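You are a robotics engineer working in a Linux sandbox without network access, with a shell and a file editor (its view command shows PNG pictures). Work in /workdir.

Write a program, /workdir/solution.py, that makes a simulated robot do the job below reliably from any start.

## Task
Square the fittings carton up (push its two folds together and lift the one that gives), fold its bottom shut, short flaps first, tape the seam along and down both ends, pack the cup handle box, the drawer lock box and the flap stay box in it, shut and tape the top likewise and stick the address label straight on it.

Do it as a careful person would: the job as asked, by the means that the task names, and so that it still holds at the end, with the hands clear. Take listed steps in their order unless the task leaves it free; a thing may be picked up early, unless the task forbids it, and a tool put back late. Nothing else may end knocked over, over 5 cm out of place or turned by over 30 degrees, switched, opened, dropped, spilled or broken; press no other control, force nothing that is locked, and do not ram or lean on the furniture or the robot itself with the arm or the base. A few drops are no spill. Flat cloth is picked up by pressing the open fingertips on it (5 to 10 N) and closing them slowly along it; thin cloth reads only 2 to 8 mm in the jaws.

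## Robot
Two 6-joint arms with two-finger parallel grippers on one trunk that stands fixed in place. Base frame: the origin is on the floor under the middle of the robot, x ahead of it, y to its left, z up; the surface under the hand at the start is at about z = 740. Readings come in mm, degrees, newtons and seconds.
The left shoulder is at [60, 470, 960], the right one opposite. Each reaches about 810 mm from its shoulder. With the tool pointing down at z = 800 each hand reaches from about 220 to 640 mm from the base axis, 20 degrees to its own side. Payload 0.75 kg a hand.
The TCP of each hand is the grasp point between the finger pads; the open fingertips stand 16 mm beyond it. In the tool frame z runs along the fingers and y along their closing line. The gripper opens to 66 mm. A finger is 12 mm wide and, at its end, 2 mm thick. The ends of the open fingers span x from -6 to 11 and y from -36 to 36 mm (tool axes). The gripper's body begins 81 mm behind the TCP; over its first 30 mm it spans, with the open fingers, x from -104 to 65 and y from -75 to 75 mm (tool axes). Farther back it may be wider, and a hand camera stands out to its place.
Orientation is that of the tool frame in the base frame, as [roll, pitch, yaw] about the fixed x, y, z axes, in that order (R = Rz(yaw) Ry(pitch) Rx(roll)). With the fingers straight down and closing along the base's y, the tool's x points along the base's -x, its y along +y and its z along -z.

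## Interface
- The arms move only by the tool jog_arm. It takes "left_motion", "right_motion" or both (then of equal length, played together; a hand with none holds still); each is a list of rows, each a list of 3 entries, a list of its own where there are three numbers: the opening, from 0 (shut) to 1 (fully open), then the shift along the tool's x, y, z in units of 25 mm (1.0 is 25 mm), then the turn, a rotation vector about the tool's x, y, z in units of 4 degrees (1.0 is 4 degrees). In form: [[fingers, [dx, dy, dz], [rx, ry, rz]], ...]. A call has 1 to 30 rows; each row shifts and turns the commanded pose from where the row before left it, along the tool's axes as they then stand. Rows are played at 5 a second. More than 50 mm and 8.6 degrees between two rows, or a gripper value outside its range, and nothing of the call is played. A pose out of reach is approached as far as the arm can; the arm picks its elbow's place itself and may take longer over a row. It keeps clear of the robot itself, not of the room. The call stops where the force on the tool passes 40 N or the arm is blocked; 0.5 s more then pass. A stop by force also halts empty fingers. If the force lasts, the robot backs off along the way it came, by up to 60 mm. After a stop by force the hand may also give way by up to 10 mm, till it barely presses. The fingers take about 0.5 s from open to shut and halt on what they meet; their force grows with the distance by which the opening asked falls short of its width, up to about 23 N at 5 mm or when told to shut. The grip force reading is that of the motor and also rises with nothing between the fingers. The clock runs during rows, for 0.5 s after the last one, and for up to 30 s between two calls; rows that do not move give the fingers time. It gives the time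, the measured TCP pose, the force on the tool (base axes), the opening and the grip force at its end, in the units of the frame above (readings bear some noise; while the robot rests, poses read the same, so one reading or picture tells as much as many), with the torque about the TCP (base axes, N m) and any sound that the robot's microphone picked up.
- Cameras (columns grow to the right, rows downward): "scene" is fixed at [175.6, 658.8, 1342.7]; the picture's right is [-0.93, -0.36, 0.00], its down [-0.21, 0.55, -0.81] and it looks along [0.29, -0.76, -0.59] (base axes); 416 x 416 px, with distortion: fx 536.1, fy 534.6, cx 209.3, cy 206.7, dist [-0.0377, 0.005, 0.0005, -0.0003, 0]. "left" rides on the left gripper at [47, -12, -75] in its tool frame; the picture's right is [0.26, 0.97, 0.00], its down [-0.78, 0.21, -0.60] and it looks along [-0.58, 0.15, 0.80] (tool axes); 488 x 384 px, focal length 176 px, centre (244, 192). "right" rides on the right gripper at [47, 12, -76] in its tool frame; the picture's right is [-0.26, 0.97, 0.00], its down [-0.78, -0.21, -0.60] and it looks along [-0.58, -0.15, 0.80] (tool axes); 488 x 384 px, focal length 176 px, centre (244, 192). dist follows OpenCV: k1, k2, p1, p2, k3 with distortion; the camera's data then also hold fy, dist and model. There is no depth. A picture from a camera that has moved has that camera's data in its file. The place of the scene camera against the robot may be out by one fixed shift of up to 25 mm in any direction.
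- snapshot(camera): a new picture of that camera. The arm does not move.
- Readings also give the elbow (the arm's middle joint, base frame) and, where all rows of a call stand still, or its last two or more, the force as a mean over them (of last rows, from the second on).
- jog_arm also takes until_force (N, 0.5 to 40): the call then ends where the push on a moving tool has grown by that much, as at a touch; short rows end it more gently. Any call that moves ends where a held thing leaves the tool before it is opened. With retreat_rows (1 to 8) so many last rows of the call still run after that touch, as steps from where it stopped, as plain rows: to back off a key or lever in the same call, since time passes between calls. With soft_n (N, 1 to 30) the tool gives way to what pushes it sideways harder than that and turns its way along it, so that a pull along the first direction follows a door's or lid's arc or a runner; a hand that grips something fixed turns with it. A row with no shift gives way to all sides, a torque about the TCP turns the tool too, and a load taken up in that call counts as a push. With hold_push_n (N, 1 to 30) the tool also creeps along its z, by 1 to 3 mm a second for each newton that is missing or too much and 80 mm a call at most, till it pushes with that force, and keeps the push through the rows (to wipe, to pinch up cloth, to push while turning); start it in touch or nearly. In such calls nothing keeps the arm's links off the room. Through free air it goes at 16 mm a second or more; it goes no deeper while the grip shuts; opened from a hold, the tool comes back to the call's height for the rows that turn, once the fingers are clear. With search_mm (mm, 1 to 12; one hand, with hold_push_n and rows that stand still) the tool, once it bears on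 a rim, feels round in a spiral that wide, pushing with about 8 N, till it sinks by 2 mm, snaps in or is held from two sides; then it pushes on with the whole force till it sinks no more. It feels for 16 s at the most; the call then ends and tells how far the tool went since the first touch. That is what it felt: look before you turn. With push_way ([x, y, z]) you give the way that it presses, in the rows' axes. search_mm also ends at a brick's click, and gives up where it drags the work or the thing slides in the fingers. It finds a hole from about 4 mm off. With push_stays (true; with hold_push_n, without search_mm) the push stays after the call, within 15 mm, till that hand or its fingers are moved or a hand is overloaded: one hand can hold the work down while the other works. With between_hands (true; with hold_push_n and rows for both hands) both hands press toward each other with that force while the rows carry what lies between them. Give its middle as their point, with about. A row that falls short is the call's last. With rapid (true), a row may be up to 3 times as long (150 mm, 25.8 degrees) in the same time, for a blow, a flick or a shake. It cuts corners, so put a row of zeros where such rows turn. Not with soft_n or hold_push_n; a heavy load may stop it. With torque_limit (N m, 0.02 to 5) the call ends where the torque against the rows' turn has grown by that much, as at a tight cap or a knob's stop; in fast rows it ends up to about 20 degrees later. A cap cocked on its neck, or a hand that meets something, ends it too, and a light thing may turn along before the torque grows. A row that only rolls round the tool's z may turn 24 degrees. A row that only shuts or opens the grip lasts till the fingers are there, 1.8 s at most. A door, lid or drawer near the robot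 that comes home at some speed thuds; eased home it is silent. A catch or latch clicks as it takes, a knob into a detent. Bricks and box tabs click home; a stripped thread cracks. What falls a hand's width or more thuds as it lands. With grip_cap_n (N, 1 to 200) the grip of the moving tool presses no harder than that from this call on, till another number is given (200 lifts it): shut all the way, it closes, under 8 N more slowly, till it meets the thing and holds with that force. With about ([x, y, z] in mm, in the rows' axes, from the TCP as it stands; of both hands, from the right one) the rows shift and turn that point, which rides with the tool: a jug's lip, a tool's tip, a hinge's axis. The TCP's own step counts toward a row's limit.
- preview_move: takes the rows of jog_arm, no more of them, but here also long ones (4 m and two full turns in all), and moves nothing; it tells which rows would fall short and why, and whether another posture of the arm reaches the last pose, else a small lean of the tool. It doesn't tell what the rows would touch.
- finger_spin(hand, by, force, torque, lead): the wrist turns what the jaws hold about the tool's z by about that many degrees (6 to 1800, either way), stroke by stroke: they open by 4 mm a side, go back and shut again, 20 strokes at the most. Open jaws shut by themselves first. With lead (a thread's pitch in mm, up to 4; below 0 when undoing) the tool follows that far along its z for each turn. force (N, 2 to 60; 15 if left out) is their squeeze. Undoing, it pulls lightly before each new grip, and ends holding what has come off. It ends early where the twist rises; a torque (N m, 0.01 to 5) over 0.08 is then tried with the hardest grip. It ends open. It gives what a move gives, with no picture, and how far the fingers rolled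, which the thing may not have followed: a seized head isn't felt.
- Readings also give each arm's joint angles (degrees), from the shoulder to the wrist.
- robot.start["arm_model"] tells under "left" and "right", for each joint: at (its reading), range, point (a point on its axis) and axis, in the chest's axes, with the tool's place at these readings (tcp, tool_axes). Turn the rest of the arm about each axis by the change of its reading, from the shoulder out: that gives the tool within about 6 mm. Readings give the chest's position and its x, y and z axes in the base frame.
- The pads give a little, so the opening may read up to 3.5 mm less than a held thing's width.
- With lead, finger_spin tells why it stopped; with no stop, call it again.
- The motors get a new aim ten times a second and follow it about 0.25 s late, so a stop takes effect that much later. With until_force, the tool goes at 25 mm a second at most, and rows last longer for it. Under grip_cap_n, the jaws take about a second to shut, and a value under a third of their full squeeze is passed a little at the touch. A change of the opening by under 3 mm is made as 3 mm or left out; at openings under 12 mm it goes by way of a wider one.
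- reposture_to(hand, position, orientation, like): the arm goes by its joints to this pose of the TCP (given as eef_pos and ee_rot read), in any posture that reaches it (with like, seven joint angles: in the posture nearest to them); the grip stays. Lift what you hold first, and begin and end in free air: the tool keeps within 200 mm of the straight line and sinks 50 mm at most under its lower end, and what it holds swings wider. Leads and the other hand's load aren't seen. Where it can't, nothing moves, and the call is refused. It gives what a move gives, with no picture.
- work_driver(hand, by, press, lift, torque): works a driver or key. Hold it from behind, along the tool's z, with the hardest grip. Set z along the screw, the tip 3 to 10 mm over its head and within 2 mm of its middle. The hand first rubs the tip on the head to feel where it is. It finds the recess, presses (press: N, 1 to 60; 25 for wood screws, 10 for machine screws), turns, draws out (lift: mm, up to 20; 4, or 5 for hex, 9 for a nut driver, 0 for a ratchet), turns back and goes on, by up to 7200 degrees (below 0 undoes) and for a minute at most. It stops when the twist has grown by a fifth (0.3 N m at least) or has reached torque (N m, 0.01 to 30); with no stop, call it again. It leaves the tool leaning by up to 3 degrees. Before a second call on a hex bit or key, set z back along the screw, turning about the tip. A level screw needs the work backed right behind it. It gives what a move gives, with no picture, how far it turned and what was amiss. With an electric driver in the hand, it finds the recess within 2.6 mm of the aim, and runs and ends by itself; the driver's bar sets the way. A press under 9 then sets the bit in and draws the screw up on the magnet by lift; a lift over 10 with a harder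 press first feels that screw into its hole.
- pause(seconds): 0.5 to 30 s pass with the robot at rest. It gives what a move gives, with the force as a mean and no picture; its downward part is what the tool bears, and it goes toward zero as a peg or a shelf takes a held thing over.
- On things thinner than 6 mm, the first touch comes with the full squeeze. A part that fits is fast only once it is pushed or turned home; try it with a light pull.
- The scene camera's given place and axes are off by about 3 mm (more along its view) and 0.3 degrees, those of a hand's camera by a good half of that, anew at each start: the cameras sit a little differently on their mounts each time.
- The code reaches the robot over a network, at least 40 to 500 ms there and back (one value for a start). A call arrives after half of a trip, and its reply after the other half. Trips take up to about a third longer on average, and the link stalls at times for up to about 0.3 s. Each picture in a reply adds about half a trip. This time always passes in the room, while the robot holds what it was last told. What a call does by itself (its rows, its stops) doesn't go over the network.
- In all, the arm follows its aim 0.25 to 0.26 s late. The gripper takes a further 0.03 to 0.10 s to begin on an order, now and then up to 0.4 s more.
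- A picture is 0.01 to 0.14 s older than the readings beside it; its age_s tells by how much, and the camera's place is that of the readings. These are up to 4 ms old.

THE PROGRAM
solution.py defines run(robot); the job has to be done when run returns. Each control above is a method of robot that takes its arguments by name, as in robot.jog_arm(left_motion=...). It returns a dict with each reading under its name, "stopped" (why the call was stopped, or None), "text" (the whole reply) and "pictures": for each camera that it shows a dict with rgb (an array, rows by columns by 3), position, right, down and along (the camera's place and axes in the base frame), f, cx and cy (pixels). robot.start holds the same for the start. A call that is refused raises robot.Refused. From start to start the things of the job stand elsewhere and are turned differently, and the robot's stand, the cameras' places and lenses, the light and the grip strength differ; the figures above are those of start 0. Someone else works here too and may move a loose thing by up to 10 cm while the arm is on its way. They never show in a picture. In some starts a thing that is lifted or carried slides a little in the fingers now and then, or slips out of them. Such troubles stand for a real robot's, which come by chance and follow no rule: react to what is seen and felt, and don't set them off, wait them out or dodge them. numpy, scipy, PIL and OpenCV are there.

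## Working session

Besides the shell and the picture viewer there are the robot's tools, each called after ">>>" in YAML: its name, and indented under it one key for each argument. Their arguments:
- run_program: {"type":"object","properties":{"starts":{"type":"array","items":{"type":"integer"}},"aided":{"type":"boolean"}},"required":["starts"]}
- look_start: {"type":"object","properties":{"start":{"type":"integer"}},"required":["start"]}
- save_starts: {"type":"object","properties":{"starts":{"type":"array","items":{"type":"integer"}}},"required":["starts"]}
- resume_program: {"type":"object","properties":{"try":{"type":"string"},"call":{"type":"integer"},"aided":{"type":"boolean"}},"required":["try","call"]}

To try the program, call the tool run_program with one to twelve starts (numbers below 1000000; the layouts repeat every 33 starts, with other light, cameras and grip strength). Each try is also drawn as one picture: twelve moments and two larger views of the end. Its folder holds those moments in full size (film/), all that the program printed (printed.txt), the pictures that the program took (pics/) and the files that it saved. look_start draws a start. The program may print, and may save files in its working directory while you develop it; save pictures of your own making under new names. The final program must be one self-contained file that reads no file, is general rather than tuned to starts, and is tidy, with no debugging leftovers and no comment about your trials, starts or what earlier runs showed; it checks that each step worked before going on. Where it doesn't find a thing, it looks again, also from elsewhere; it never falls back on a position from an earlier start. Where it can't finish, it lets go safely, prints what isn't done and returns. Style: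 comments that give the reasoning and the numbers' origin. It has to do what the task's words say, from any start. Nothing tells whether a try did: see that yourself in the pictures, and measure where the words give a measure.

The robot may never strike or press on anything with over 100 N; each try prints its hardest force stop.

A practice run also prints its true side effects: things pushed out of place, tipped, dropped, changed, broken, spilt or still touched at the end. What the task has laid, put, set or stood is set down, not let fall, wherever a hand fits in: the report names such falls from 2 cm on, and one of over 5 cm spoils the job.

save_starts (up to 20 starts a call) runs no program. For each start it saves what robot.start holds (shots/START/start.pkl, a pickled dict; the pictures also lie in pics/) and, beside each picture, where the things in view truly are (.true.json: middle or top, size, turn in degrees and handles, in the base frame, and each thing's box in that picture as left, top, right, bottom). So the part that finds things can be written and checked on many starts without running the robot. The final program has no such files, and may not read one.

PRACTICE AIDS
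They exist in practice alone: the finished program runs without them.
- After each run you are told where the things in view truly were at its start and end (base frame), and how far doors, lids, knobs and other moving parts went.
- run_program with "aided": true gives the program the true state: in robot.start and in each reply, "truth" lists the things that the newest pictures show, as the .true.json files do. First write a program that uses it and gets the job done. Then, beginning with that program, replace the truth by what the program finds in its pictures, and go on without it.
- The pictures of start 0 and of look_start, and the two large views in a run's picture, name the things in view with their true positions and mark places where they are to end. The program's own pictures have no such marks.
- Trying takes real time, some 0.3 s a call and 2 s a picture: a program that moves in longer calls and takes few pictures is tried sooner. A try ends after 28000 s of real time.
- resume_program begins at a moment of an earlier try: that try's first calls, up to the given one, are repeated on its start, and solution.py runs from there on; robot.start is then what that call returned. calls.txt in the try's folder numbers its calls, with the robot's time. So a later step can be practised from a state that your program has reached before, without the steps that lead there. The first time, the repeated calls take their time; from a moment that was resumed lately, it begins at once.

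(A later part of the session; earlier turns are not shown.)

```bash
cd /workdir; ls; wc -l src/*; cat dryall.sh; cat build.sh; cat fresh.py; cat dry2.py | head -150
```

```text
__pycache__
build.sh
core.py
dev.py
dry.py
dry2.py
dryall.sh
dryx.py
exp.py
fresh.py
last.sh
lg.sh
lib.py
mont.py
pics
rs.sh
runs
shots
sl.sh
sm.sh
solution.py
src
start0
tl.sh
tmp
vis.py
   362 src/1_motion.py
   207 src/2_sight.py
   290 src/3_things.py
   285 src/4_job.py
   337 src/5_carton.py
   204 src/6_tape.py
   240 src/7_run.py
  1925 total
#!/bin/bash
cd /workdir; ./build.sh; python3 dry2.py $(seq 0 2 32) > tmp/a.txt 2>&1 & python3 dry2.py $(seq 1 2 32) > tmp/b.txt 2>&1; wait
cat tmp/a.txt tmp/b.txt | grep -v "roll: left hits plate  @\[2[56]" | sed "s/{'t': \([0-9]*\).*'rep': \([0-9]*\)}/t\1/; s/  */ /g; s/ cpu.*//" | cut -c1-130 | awk '/ ok /{ok=ok" "$1; last=$1; next} /^ !!/{print "  ["last"]"$0; next} /FAILED|CRASH/{last=$1} {print} END{print "ok:"ok}'
#!/bin/bash
cd /workdir; cat src/[0-9]_*.py > core.py; python3 -m py_compile core.py
import sys; sys.path.insert(0,'/workdir')
import dev
def run(robot): dev.run(robot,maxh=4)
"""kinematic dry run of core.py on the true layouts: python3 dry2.py [-v] layouts..."""
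import sys,pickle,time,traceback
sys.path.insert(0,'/workdir')
import numpy as np, core
from core import *
np.set_printoptions(precision=0,suppress=True,linewidth=200)
LAY=pickle.load(open('/workdir/tmp/lay2.pkl','rb'))
EDGE={15:228,29:240,13:268,20:268,25:268,10:315}
V='-v' in sys.argv
class W: pass
def world(k):
    e,T=LAY[k]; w=W(); w.edge=(EDGE.get(k,215),max(e[1],276))
    f=T.get('label feeder') or dict(centre=np.add(T['address label']['centre'],[26,0,0]),yaw=-90); w.feeder=Block(*f['centre'][:2],wrap(f['yaw']+90,180),118,120,75)
    w.boxes={c:Block(*T[n]['centre'][:2],T[n]['yaw'],*BOXES[c]) for c,n in BOX_NAMES.items()}
    g=T.get('red tape gun'); w.gun=Gun(*g['handles'][0][:2],g['yaw']) if g else Gun(*({31:(345,-770,30),5:(330,-590,0),11:(370,-600,28),28:(360,-630,-15),8:(490,-600,-15)}.get(k) or [(340,-580,-7),(426,-561,0),(330,-682,15),(380,-620,5),(420,-680,-7)][k%5]))
    c=T['fittings carton']; u=heading(c['yaw']+180); w.carton=Carton(*(np.array(c['centre'])-75*u)[:2],(c['yaw']+180)%360,shear=3,lying=1)
    w.leaf=None
    for n,t in T.items():
        if 'leaflet' in n: w.leaf=t
    return w
class Fake:
    class Refused(Exception): pass
    start=pickle.load(open('/workdir/shots/0/start.pkl','rb'))
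J=None; NOTES=[]; STEP=['']; FREE=[False]; STAT=dict(t=0,calls=0,pics=0)
def note(s):
    key=(STEP[0],s.split('@')[0])
    if key not in [n[0] for n in NOTES]: NOTES.append((key,f'   !! {STEP[0]}: {s}'))
def dense(aim):
    return hand([aim])
def check(free):
    if not hasattr(J,'feeder'): return
    P={a:dense(a.aim) for a in J.arms}
    for a in J.arms:
        if not a.moving: continue
        p=P[a]; body=p[-len(HAND):]; at=f'@{a.aim.p}'
        if body[:,2].min()<TABLE+3: note(f'{a.name} body table {at}')
        for name,b in [('plate',PLATE),('feeder',J.feeder),('label',J.obstacles()[1])]+[('gun',g) for g in J.gun.blocks() if not(a is J.right and STEP[0] in('tape','put_gun_back'))]+[(c,b) for c,b in J.boxes.items() if c!=getattr(J,'busy',None)]:
            if b.distance(p)<1 and not(name in('label','feeder') and STEP[0]=='label' and not free): note(f'{a.name} hits {name} {"free" if free else ""} {at}')
        if free:
            c=J.guesses[0] if J.guesses else J.carton
            if c.block().distance(p)<2: note(f'{a.name} hits carton free {at}')
        room=a.room(a.q)
        if room<1: note(f'{a.name} room @{room:.0f} q{a.q} {a.aim.p}')
    d=np.linalg.norm(P[J.left][:,None]-P[J.right][None],axis=2).min()
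    if d<22: note(f'hands close @{d:.0f} {J.left.aim.p} {J.right.aim.p}')
def play(s,rows,options):
    for a in s.arms: a.moving=a in rows[0][1]
    for leg,row in rows:
        for a,(aim,q) in row.items():
            if np.abs(q-a.q).max()>40: note(f'{a.name} joint jump @{a.q} {q}')
            a.aim,a.q=aim,q
        check(FREE[0])
    STAT['t']+=len(rows)*0.2+0.9; STAT['calls']+=1
def call(s,name,**k):
    a=s.left if k['hand']=='left' else s.right; q1=np.delete(k['like'],2); q0=a.q.copy(); aim=a.aim
    for b in s.arms: b.moving=b is a
    if V: print('      repost',a.name,q0,'->',q1)
    for t in np.linspace(0,1,15):
        q=q0+(q1-q0)*t; a.aim=Aim(*a.chain(q)[:2],aim.gap); a.q=q
        r=a.room; a.room=lambda q:99; check(True); del a.room
    a.aim,a.q=aim,q0; s.reply=dict(s.reply,stopped=None); STAT['t']+=3; STAT['calls']+=1; STAT['rep']=STAT.get('rep',0)+1
_enter=Body.enter
def enter(s,*a,**k):
    FREE[0]=True
    try: return _enter(s,*a,**k)
    finally: FREE[0]=False
def picture(s,arm): STAT['pics']+=1; STAT['t']+=0.4
Body.play=play; Body.call=call; Body.enter=enter; Body.picture=picture; Body.trim=lambda s,*a:None
_pose=Body.pose
Body.gap=lambda s,a:a.aim.gap+(10 if HIGH==a.name and J.carton.lower_shut else 0) if STEP[0]=='fold_short_flaps' else a.aim.gap
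import os; HIGH=os.environ.get('HIGH')
def bear(s,plan,force):
    if plan: s.move(plan)
    return dict.fromkeys(plan,0.)
Hands.bear=bear
Body.pose=lambda s,a:(a.aim.p,a.aim.R) if a.aim else _pose(s,a)
_stock=Body.take_stock
Body.take_stock=lambda s,*a:None if s.left.aim else _stock(s)
_reck=Body.reckon
Body.reckon=lambda s,a:None if a.aim else _reck(s,a)
_demand=demand
def dem(c,t):
    if not any(x in t for x in('jaws','left the fingers')): _demand(c,t)
core.demand=dem
core.calibrate=lambda *a:300
core.find_table=lambda v:WORLD.edge
core.find_feeder=lambda *a,**k:WORLD.feeder
core.find_box=lambda v,c,f,near=None,**k:near or J.boxes.get(c) or WORLD.boxes[c]
core.find_gun=lambda v,near=None:near or WORLD.gun
core.find_flat_carton=lambda v:WORLD.carton
core.find_carton=lambda v,*e,**k:e[0]
core.still_there=lambda *a:True
for extra in getattr(sys.modules.get('dryx') or __import__('dryx'),'PATCH'): extra(core,lambda:J)
def wrapstep(name):
    f=getattr(Job,name)
    def g(s,*a,**k):
        old=STEP[0]; STEP[0]=name
        if name in('park','take'): s.busy=a[0]
        if V: print('  ',name,*a,np.array(getattr(s,'carton',())),f"t{STAT['t']:.0f}")
        try: return f(s,*a,**k)
        finally: STEP[0]=old if name in('park','take','see') else name
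    g.__name__=name; setattr(Job,name,g)
for n in 'prepare park take square roll true_up fold_short_flaps fold_long_flaps tape pack label put_gun_back'.split(): wrapstep(n)
_wd=Job.withdraw
def wd(s): raise SystemExit
Job.withdraw=wd
if __name__=='__main__':
  for k in [int(a) for a in sys.argv[1:] if a!='-v'] or range(33):
    WORLD=world(k); NOTES.clear(); STEP[0]=''; STAT.update(t=0,calls=0,pics=0,rep=0); t0=time.time(); J=Job(Fake()); ok='ok'
    try: J.prepare(); J.finish()
    except SystemExit: ok='FAILED'
    except Exception: ok='CRASH'; traceback.print_exc()
    print(k,ok,{a:round(b) for a,b in STAT.items()},f'cpu {time.time()-t0:.0f}')
    for n in NOTES: print(n[1])
```

```bash
cd /workdir; cat dryx.py; cat dev.py
```

```text
def basic(core,J):
    core.find_grasp=lambda v,t,a,g,b:g
    core.label_on_feeder=lambda *a:True
    core.label_skew=lambda *a:0
    core.tape_seen=lambda *a:(1,1,1)
PATCH=[basic]
def inside(core,J):
    f,g=core.Job.look_inside,core.Job.stow
    def look(s,c):
        f(s,c)
        if c in s.__dict__.setdefault('done',set()): return s.boxes[c]._replace(x=s.carton.x,y=s.carton.y+5*(not s.centrings),yaw=2)
    def stow(s,c): g(s,c); s.done.add(c)
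    core.Job.look_inside=look; core.Job.stow=stow
PATCH.append(inside)
"""development harness around core.py: logs calls, pictures, truth; checkpoints for resume"""
import sys,os,pickle,glob,traceback,time
sys.path.insert(0,'/workdir')
import numpy as np, cv2, core
np.set_printoptions(precision=1,suppress=True,linewidth=160)
LOG=None; TAP=None
def say(*a):
    global LOG
    if LOG is None: LOG=open('log.txt','w',buffering=1)
    print(*a,file=LOG)
class Tap:
    def __init__(s,robot,n=0):
        global TAP; TAP=s
        s.robot=robot; s.start=robot.start; s.Refused=robot.Refused; s.n=n; s.truth={}; s.fresh={}; s.out=open('calls.pkl','wb'); s.note('start',{},s.start); s.body=None
        os.makedirs('my',exist_ok=True)
    def note(s,name,k,r):
        s.fresh={t['name']:t for t in r.get('truth') or []}; s.truth.update(s.fresh)
        pickle.dump((s.n,name,k,r),s.out); s.out.flush()
    def __getattr__(s,name):
        def f(**k):
            try: r=getattr(s.robot,name)(**k)
            except s.Refused as e: say('   REFUSED',name,e); raise
            s.n+=1; s.note(name,k,r)
            if name=='snapshot': cv2.imwrite(f"my/{s.n:03d}_{k['camera']}.png",r['pictures'][k['camera']]['rgb'][:,:,::-1])
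            if r.get('stopped'): say('   STOP',r['stopped'][:110])
            for key in r:
                if 'out of reach' in key or key=='heard': say('  ',key[:24],r[key])
            return r
        return f
def line(b,arms,tag=''):
    r=b.reply
    say(f"#{TAP.n} {tag}t{r['clock']:.0f}",' | '.join(f"{a.name[0]} {a.aim.p.round().astype(int)} e{b.lag(a).round().astype(int)} F{np.round(r.get(a.name+'_mean force',r[a.name+'_wrist_force'])).astype(int)} o{b.gap(a):.0f}" for a in arms))
_move=core.Body.move
def move(s,plan,*a,**k):
    try: return _move(s,plan,*a,**k)
    finally: line(s,list(plan))
core.Body.move=move
def load(run):
    d=run if os.path.isdir(run) else glob.glob(f'/workdir/runs/{run}*')[0]; f=open(d+'/calls.pkl','rb'); L=[]
    while True:
        try: L.append(pickle.load(f))
        except EOFError: return L

# ---- job harness
def tstate():
    o=[]
    if not TAP: return ""
    for n,t in sorted(TAP.fresh.items()):
        if 'now' in t: o.append(n.replace('fittings carton ','').replace(' flap','').replace(' bottom','B').replace(' top','T').replace(' wall','W')+'=%g'%round(t['now']))
    t=TAP.fresh.get('fittings carton inside')
    return (f"in{np.round(t['top']).astype(int)} {t['yaw']:.0f} " if t else '')+' '.join(x for x in o if not x.endswith(('=0','=-0')))
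def logged(name,extra=None):
    f=getattr(core,name)
    def g(*a,**k):
        try: r=f(*a,**k)
        except core.Hitch as e: say('  ',name,'FAILED',e,AGREE[-1:]); overlay(name); raise
        say('  ',name,np.round(np.array(r,float),1),extra(a,r) if extra else ''); overlay(name); return r
    setattr(core,name,g)
def tr(n):
    t=TAP and TAP.truth.get(n); return f"true {t['handles'][0] if 'handles' in t else t['centre']} {t['yaw']} {t.get('tilt')}" if t else ''
AGREE=[]
_ag=core.Match.agreement
LASTM=[]
def ag(s,n): r=_ag(s,n); AGREE.append(r); LASTM[:]=[s,n]; return r
def overlay(name):
    if not LASTM or not TAP: return
    m,n=LASTM; ims=[]
    for v,l in list(zip(m.views,m.layers))[:4]:
        a=v.rgb[:,:,::-1].copy(); cv2.drawContours(a,cv2.findContours(v.outline(*m.shape(n)),cv2.RETR_LIST,cv2.CHAIN_APPROX_NONE)[0],-1,(0,255,0),1)
        ims.append(np.vstack([a[::1],cv2.cvtColor(((l+1)*127).astype(np.uint8),cv2.COLOR_GRAY2BGR)]))
    cv2.imwrite(f'my/ov_{TAP.n:03d}_{name}.jpg',np.hstack(ims)); LASTM.clear()
core.Match.agreement=ag
REF=[]
_rf=core.Match.refine
def rf(s,g,*a,**k): r=_rf(s,g,*a,**k); REF.append((r-np.array(g,float))[:3].round(1)); return r
core.Match.refine=rf
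last=lambda:'agree %.2f '%AGREE[-1]
logged('find_carton',lambda a,r:last()+tstate()); logged('find_box',lambda a,r:last()+a[1]+' '+tr(core.BOX_NAMES[a[1]])); logged('find_gun',lambda a,r:last()+tr('red tape gun'))
logged('find_feeder',lambda a,r:last()+tr('label feeder')); logged('find_table'); logged('calibrate'); logged('still_there',lambda a,r:last()+str(REF[-1]))
_fg=core.find_grasp
def fg(*a):
    try: r=_fg(*a)
    except core.Hitch: say('   find_grasp FAILED',AGREE[-1:]); overlay('grasp'); raise
    R=a[2]@r[1].T; say('   find_grasp',r[0].round(1),core.rotation_vector(r[1]@core.Taper.usual_grasp[1].T).round(1),last(),'handle',(a[1]-R@r[0]).round(),tr('red tape gun')); overlay('grasp'); return r
core.find_grasp=fg
for n in ('label_skew','label_on_feeder','tape_seen'):
    if hasattr(core,n): logged(n,lambda a,r,n=n:(last() if AGREE else '')+tr('address label' if 'label' in n else 'red tape gun'))
def checkpoint(job,tag):
    b=job.body; r=b.robot; b.robot=None; reply=b.reply; b.reply={k:v for k,v in reply.items() if k!='pictures'}; views=job.__dict__.pop('views',None)
    os.makedirs('cp',exist_ok=True); pickle.dump(job,open(f'cp/{TAP.n}.pkl','wb')); b.robot=r; job.views=views
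    say(f'== CP {TAP.n} {tag} t{reply["clock"]:.0f}')
_next=core.Job.next_step; SEEN=[]
def next_step(s):
    checkpoint(s,''); r=_next(s); say('== STEP',r and r.__name__)
    SEEN.append(r and r.__name__)
    if r and (r.__name__ in STOP or TAP.n>LIMIT or SEEN[-(7 if MAXH<3 else 12):]==[r.__name__]*(7 if MAXH<3 else 12)): raise SystemExit
    return r
next_step.__name__='next_step'; core.Job.next_step=next_step
_wd=core.Hands.withdraw; HITCHES=[]
def withdraw(s):
    say('== HITCH',repr(sys.exc_info()[1])); HITCHES.append(1)
    if len(HITCHES)>MAXH: raise SystemExit
    _wd(s)
core.Hands.withdraw=withdraw
STOP=(); LIMIT=10**6; MAXH=3
def run(robot,resume=None,stop=(),maxh=3,limit=10**6,then=None):
    global STOP,MAXH,LIMIT; STOP,MAXH,LIMIT=stop,maxh,limit
    try:
        if resume:
            job=pickle.load(open(glob.glob(f'/workdir/runs/{resume[0]}*/cp/{resume[1]}.pkl')[0],'rb')); job.body.robot=Tap(robot,resume[1])
            then(job) if then else job.finish()
        else: core.run(Tap(robot))
    except SystemExit: say('== stopped')
    except Exception: say(traceback.format_exc()[-600:])
```

```bash
cd /workdir; cat src/1_motion.py
```

```text
from contextlib import suppress
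from functools import cache, partial
from itertools import combinations, islice, product
from typing import NamedTuple

import cv2
import numpy as np
from scipy.optimize import minimize
from scipy.sparse import csr_matrix
from scipy.sparse.csgraph import connected_components
from scipy.spatial.transform import Rotation

X, Y, Z = np.eye(3)
TABLE = 740.0


class Hitch(Exception):
    """A step did not go as planned. The caller backs off, looks again and retries."""


class Failure(Exception):
    """Something has gone wrong that can't be made good."""


def demand(condition, trouble):
    if not condition:
        raise Hitch(trouble)


# ---------------------------------------------------------------- geometry

def sin(degrees):
    return np.sin(np.radians(degrees))


def cos(degrees):
    return np.cos(np.radians(degrees))


def wrap(degrees, period=360.0):
    return (degrees + period / 2) % period - period / 2


def size(v):
    return float(np.linalg.norm(v))


def unit(v):
    return np.asarray(v, float) / size(v)


def point(xy, z):
    return np.array([xy[0], xy[1], z], float)


def heading(degrees):
    return np.array([cos(degrees), sin(degrees), 0.0])


def bearing(v):
    return float(np.degrees(np.arctan2(v[1], v[0])))


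def turn(axis, degrees):
    x, y, z = unit(axis)
    K = np.array([[0, -z, y], [z, 0, -x], [-y, x, 0]])
    return np.eye(3) + sin(degrees) * K + (1 - cos(degrees)) * K @ K


def rotation(vector):
    return Rotation.from_rotvec(vector, degrees=True).as_matrix()


def rotation_vector(R):
    return Rotation.from_matrix(R).as_rotvec(degrees=True)


def frame(z, x):
    z = unit(z)
    x = unit(x - z * (x @ z))
    return np.column_stack([x, np.cross(z, x), z])


def lean(way, degrees, camera_up=False):
    """Fingers down, tipped towards the level direction `way`, the jaws closing across it."""
    up = way * cos(degrees) + Z * sin(degrees)
    return frame(way * sin(degrees) - Z * cos(degrees), up if camera_up else -up)


def between(a, b, share):
    return a[0] + (b[0] - a[0]) * share, a[1] @ rotation(rotation_vector(a[1].T @ b[1]) * share)


def steps(a, b, mm, degrees):
    return int(np.ceil(max(size(b[0] - a[0]) / mm, size(rotation_vector(a[1].T @ b[1])) / degrees, 1)))


# ---------------------------------------------------------------- arms

TIPS = 16.0     # the fingertips stand this far beyond the TCP
JAWS = 66.0     # widest opening


class Aim(NamedTuple):
    """A waypoint: the place of the fingertips' middle, the tool's axes, the opening in mm
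    (None: as it is), a force to put on the work, and where it acts, measured from the tips."""
    p: np.ndarray
    R: np.ndarray
    gap: float = None
    push: np.ndarray = np.zeros(3)
    at: np.ndarray = np.zeros(3)

    def moved(self, by):
        return self._replace(p=self.p + by)

    def opened(self, gap):
        return self._replace(gap=gap)


class Arm:
    """One arm: its links and ranges (those of the robot's arm_model), and what it was last told."""
    LOW = np.array([-175.0, -104, 26, -175, -105, -175])   # the elbow is kept 15 degrees off straight
    HIGH = np.array([175.0, 70, 178, 175, 126, 175])
    UPPER, FORE, HAND = np.array([60.0, 0, 300]), 300.0, 199.7 + TIPS
    GIVE = np.array([0.6, 0.25, 0.27, 0.5, 0.4, 3.5])   # degrees per N m, measured by pressing

    def __init__(self, name):
        self.name = name
        self.side = 1 if name == "left" else -1
        self.shoulder = np.array([60.0, 470.0 * self.side, 960.0])
        self.offset = np.zeros(6)    # true joint angles less the readings
        self.mount = np.zeros(6)     # the camera's true seat against the given one: mm, degrees
        self.trim = np.zeros(6)      # the lag that the friction model leaves over
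        self.drift = np.zeros(6)     # the way in which each joint last moved, -1 to 1
        self.cast = np.zeros(3)      # the camera's colour cast
        self.load = 0.0, np.zeros(3)   # the weight in the jaws, and its middle in the tool's axes
        self.aim = self.q = self.command = None

    def chain(self, q):
        """The tips' pose, with a point on each joint's axis and that axis."""
        s = -self.side
        R1 = turn(Z, s * q[0])
        R2 = R1 @ turn(Y, q[1])
        R3 = R2 @ turn(Y, q[2])
        R4 = R3 @ turn(Z, s * q[3])
        R = R4 @ turn(Y, q[4]) @ turn(Z, s * q[5])
        elbow = self.shoulder + R2 @ self.UPPER
        wrist = elbow + R3[:, 2] * self.FORE
        points = np.array([self.shoulder, self.shoulder, elbow, elbow, wrist, wrist])
        axes = np.array([s * Z, R1[:, 1], R1[:, 1], s * R3[:, 2], R4[:, 1], s * R[:, 2]])
        return wrist + R[:, 2] * self.HAND, R, points, axes

    def solve(self, p, R):
        """The joint angles for a pose, with the wrist bent either way; none if out of reach."""
        s, w = -self.side, p - R[:, 2] * self.HAND - self.shoulder
        a, b, d = size(self.UPPER), self.FORE, size(w)
        if d > a + b - 3:
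            return []
        kink = np.arctan2(self.UPPER[0], self.UPPER[2])
        q2 = np.arctan2(size(w[:2]), w[2]) - np.arccos((a * a + d * d - b * b) / (2 * a * d)) - kink
        q3 = np.pi - np.arccos((a * a + b * b - d * d) / (2 * a * b)) + kink
        M = (turn(Z, bearing(w)) @ turn(Y, np.degrees(q2 + q3))).T @ R
        return [np.degrees([s * np.arctan2(w[1], w[0]), q2, q3, s * np.arctan2(k * M[1, 2], k * M[0, 2]),
                            k * np.arccos(np.clip(M[2, 2], -1, 1)), s * np.arctan2(k * M[2, 1], -k * M[2, 0])])
                for k in (1, -1)]

    def room(self, q):
        """Degrees to the nearest joint end, or to the straight wrist, where the arm can't follow."""
        return min((q - self.LOW).min(), (self.HIGH - q).min(), abs(q[4]) - 8)

    def follow(self, q, aims):
        """The least room on straight lines from the joint angles q through the aims."""
        least, last = self.room(q), self.chain(q)[:2]
        for aim in aims:
            n = steps(last, aim, 40, 8)
            if n > 21:   # half a turn might be made either way round
                return -np.inf
            for k in range(1, n + 1):
                options = self.solve(*between(last, aim, k / n))
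                if not options or np.abs(options[int(q[4] < 0)] - q).max() > 70:
                    return -np.inf
                q = options[int(q[4] < 0)]
                least = min(least, self.room(q))
            last = aim
        return least

    def told(self, q, aim):
        """The pose to ask for so that the soft joints end at q, pushing as the aim says."""
        p, R, points, axes = self.chain(q)
        elbow, wrist = points[2], points[4]
        # Link masses in kg and the lags in degrees are fitted to readings of free moves:
        # each joint trails by its friction, the shoulder's growing with the weight that it bears.
        masses = ((0.8, 0.3 * self.shoulder + 0.7 * elbow), (0.75, (elbow + wrist) / 2), (1.05, wrist + R[:, 2] * 66))
        weight = 9.81e-3 * sum(m * (c - self.shoulder) @ np.cross(axes[1], Z) for m, c in masses)
        lag = -self.drift * np.array([0.08, 0.065 * weight + 0.22, 0.45, 0.0, 0.2, 0.1])
        lag[1] += 0.065 * weight - 0.1
        for force, at in ((aim.push, aim.at), (Z * self.load[0], R @ self.load[1])):
            lag -= self.GIVE * np.sum(axes * np.cross((p + at - points) / 1000, force), axis=1)
        p, R = self.chain(q - self.offset - lag - self.trim)[:2]
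        return p - R[:, 2] * TIPS, R


class Body:
    """Both arms, moved in the true base frame."""

    def __init__(self, robot):
        self.robot, self.reply, self.heard = robot, robot.start, ""
        self.left, self.right = self.arms = Arm("left"), Arm("right")
        self.take_stock()

    def joints(self, arm):
        return np.delete(self.reply[arm.name + "_joint angles"], 2)   # the third is a dummy

    def read(self, arm):
        return (np.array(self.reply[arm.name + "_eef_pos"]),
                Rotation.from_euler("xyz", self.reply[arm.name + "_ee_rot"], degrees=True).as_matrix())

    def gap(self, arm):
        return self.reply[arm.name + "_opening"]

    def force(self, arm):
        return np.array(self.reply[arm.name + "_wrist_force"])

    def pose(self, arm):
        """Where the fingertips truly are."""
        p, R = self.read(arm)
        return corrected(arm, self.joints(arm), arm.offset, p + R[:, 2] * TIPS, R)

    def lag(self, arm):
        """How far the point at which the hand pushes is from where it should be."""
        p, R = self.pose(arm)
        return p + R @ arm.aim.R.T @ arm.aim.at - arm.aim.p - arm.aim.at

    def take_stock(self, *arms):
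        """At the start and after a stop the commanded pose is the measured one."""
        for arm in arms or self.arms:
            arm.command = self.read(arm)
            self.reckon(arm)

    def reckon(self, arm):
        arm.q, arm.aim = self.joints(arm) + arm.offset, Aim(*self.pose(arm), arm.aim.gap if arm.aim else JAWS)

    def trim(self, *arms):
        """In free air, what a hand falls short by is added to its later commands."""
        for arm in arms or self.arms:
            arm.trim = np.clip(arm.trim + self.joints(arm) + arm.offset - arm.q, -2.5, 2.5)

    def call(self, name, **arguments):
        try:
            self.reply = getattr(self.robot, name)(**arguments)
        except self.robot.Refused as refusal:
            raise Hitch(f"{name} was refused: {refusal}") from None
        self.heard += self.reply.get("heard", "")

    def move(self, plan, mm=35, degrees=7, rest=1, holding=None, **options):
        """Takes each arm of the plan through its aims on straight lines, the arms in step, at so
        many mm and degrees a row. `holding` is the width of a thing that must stay in the jaws."""
        plan = {arm: [aims] if isinstance(aims, Aim) else list(aims) for arm, aims in plan.items()}
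        count = max(map(len, plan.values()))
        plan = {arm: aims + aims[-1:] * (count - len(aims)) for arm, aims in plan.items()}
        for _ in range(4):
            rows = self.lay_out(plan, mm, degrees, rest)
            leg = self.play(rows, options)
            demand(not holding or min(map(self.gap, plan)) > holding - 9, "the thing has left the fingers")
            if leg is None:
                return
            # Springy card or a box just let go counts as a held thing leaving: go on from there.
            plan = {arm: aims[leg:] for arm, aims in plan.items()}
        raise Hitch("the move keeps being stopped")

    def lay_out(self, plan, mm, degrees, rest):
        """Rows of (number of the leg, {arm: (aim, joint angles)})."""
        rows, last = [], {arm: (arm.aim, arm.q) for arm in plan}
        for leg, ends in enumerate(zip(*plan.values())):
            begins = [last[arm][0] for arm in plan]
            n = max(steps(a, b, mm, degrees) for a, b in zip(begins, ends))
            for share in np.arange(1, n + 1) / n:
                for arm, a, b in zip(plan, begins, ends):
                    aim = Aim(*between(a, b, share), a.gap if b.gap is None else b.gap,
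                              a.push + (b.push - a.push) * share, a.at + (b.at - a.at) * share)
                    options = arm.solve(aim.p, aim.R)
                    if not options:
                        raise Hitch(f"the {arm.name} hand can't reach {aim.p.round()}")
                    last[arm] = aim, min(options, key=lambda q: size(q - last[arm][1]))
                rows.append((leg, dict(last)))
        return rows + rows[-1:] * rest

    def play(self, rows, options):
        """Plays the rows; gives the leg at which a held thing left the tool, if one did."""
        while rows:
            arms, legs = list(rows[0][1]), []
            before = {arm: (arm.aim, arm.q, arm.command, arm.drift) for arm in arms}
            motions = {arm.name + "_motion": [] for arm in arms}
            while rows and len(legs) <= 27:
                (leg, row), rows = rows[0], rows[1:]
                told = {}
                for arm, (aim, q) in row.items():
                    arm.drift = np.clip(arm.drift + (q - arm.q) / 0.4, -1, 1)
                    arm.aim, arm.q, told[arm] = aim, q, arm.told(q, aim)
                n = max(steps(arm.command, told[arm], 49, 8.4) for arm in arms)
                legs += [leg] * n
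                for arm in arms:
                    for k in range(n, 0, -1):
                        (p0, R0), (p, R) = arm.command, between(arm.command, told[arm], 1 / k)
                        motions[arm.name + "_motion"].append([float(arm.aim.gap / JAWS), (R0.T @ (p - p0) / 25).tolist(),
                                                              (rotation_vector(R0.T @ R) / 4).tolist()])
                        arm.command = p, R
            try:
                self.call("jog_arm", **motions, **options)
            except Hitch:
                for arm, state in before.items():
                    arm.aim, arm.q, arm.command, arm.drift = state
                raise
            stopped = self.reply["stopped"]
            short = [text for key, text in self.reply.items() if "out of reach" in key]
            if stopped:
                self.take_stock()
                if "held thing" not in stopped:
                    raise Hitch(stopped)
                return legs[int(stopped.split("row ")[1].split()[0].strip(":")) - 1]
            if short:
                self.take_stock(*arms)
                raise Hitch(short[0])
        return None

    def enter(self, plan, **options):
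        """Brings each arm through free air to the first of its aims, with the wrist bent the way
        that leaves room for the others too. If no straight line leads there, it goes by its joints."""
        straight = {}
        for arm, aims in plan.items():
            aims = [aims] if isinstance(aims, Aim) else aims
            if arm.follow(arm.q, aims) > 3:
                if steps(arm.aim, aims[0], 0.1, 0.1) > 1 or aims[0].gap not in (None, arm.aim.gap):
                    straight[arm] = aims[0]
                continue
            postures = [(min(arm.follow(q, aims[1:]), 20) - size(q - arm.q) / 50, q) for q in arm.solve(*aims[0][:2])]
            room, q = max(postures, key=lambda posture: posture[0], default=(-np.inf, None))
            if room < -8:
                raise Hitch(f"the {arm.name} hand can't work at {aims[0].p.round()}")
            arm.drift, arm.trim = np.clip((q - arm.q) / 0.4, -1, 1), np.zeros(6)
            aim = aims[0].opened(arm.aim.gap)
            p, R = arm.told(q, aim)
            self.call("reposture_to", hand=arm.name, position=p.tolist(), like=np.insert(q - arm.offset, 2, 0).tolist(),
                      orientation=Rotation.from_matrix(R).as_euler("xyz", degrees=True).tolist())
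            if self.reply["stopped"]:
                self.take_stock()
                raise Hitch(self.reply["stopped"])
            arm.aim, arm.q, arm.command = aim, q, (p, R)
            if aims[0].gap not in (None, aim.gap):
                straight[arm] = aims[0]
        if straight:
            self.move(straight, **options)

    def picture(self, arm):
        return View(self.robot.snapshot(camera=arm.name)["pictures"][arm.name], arm, self)


def corrected(arm, readings, offset, p, R):
    """A pose that rides on the hand, moved from where the motors place it to where it is."""
    p0, R0 = arm.chain(readings)[:2]
    p1, R1 = arm.chain(readings + offset)[:2]
    return p1 + R1 @ R0.T @ (p - p0), R1 @ R0.T @ R
```

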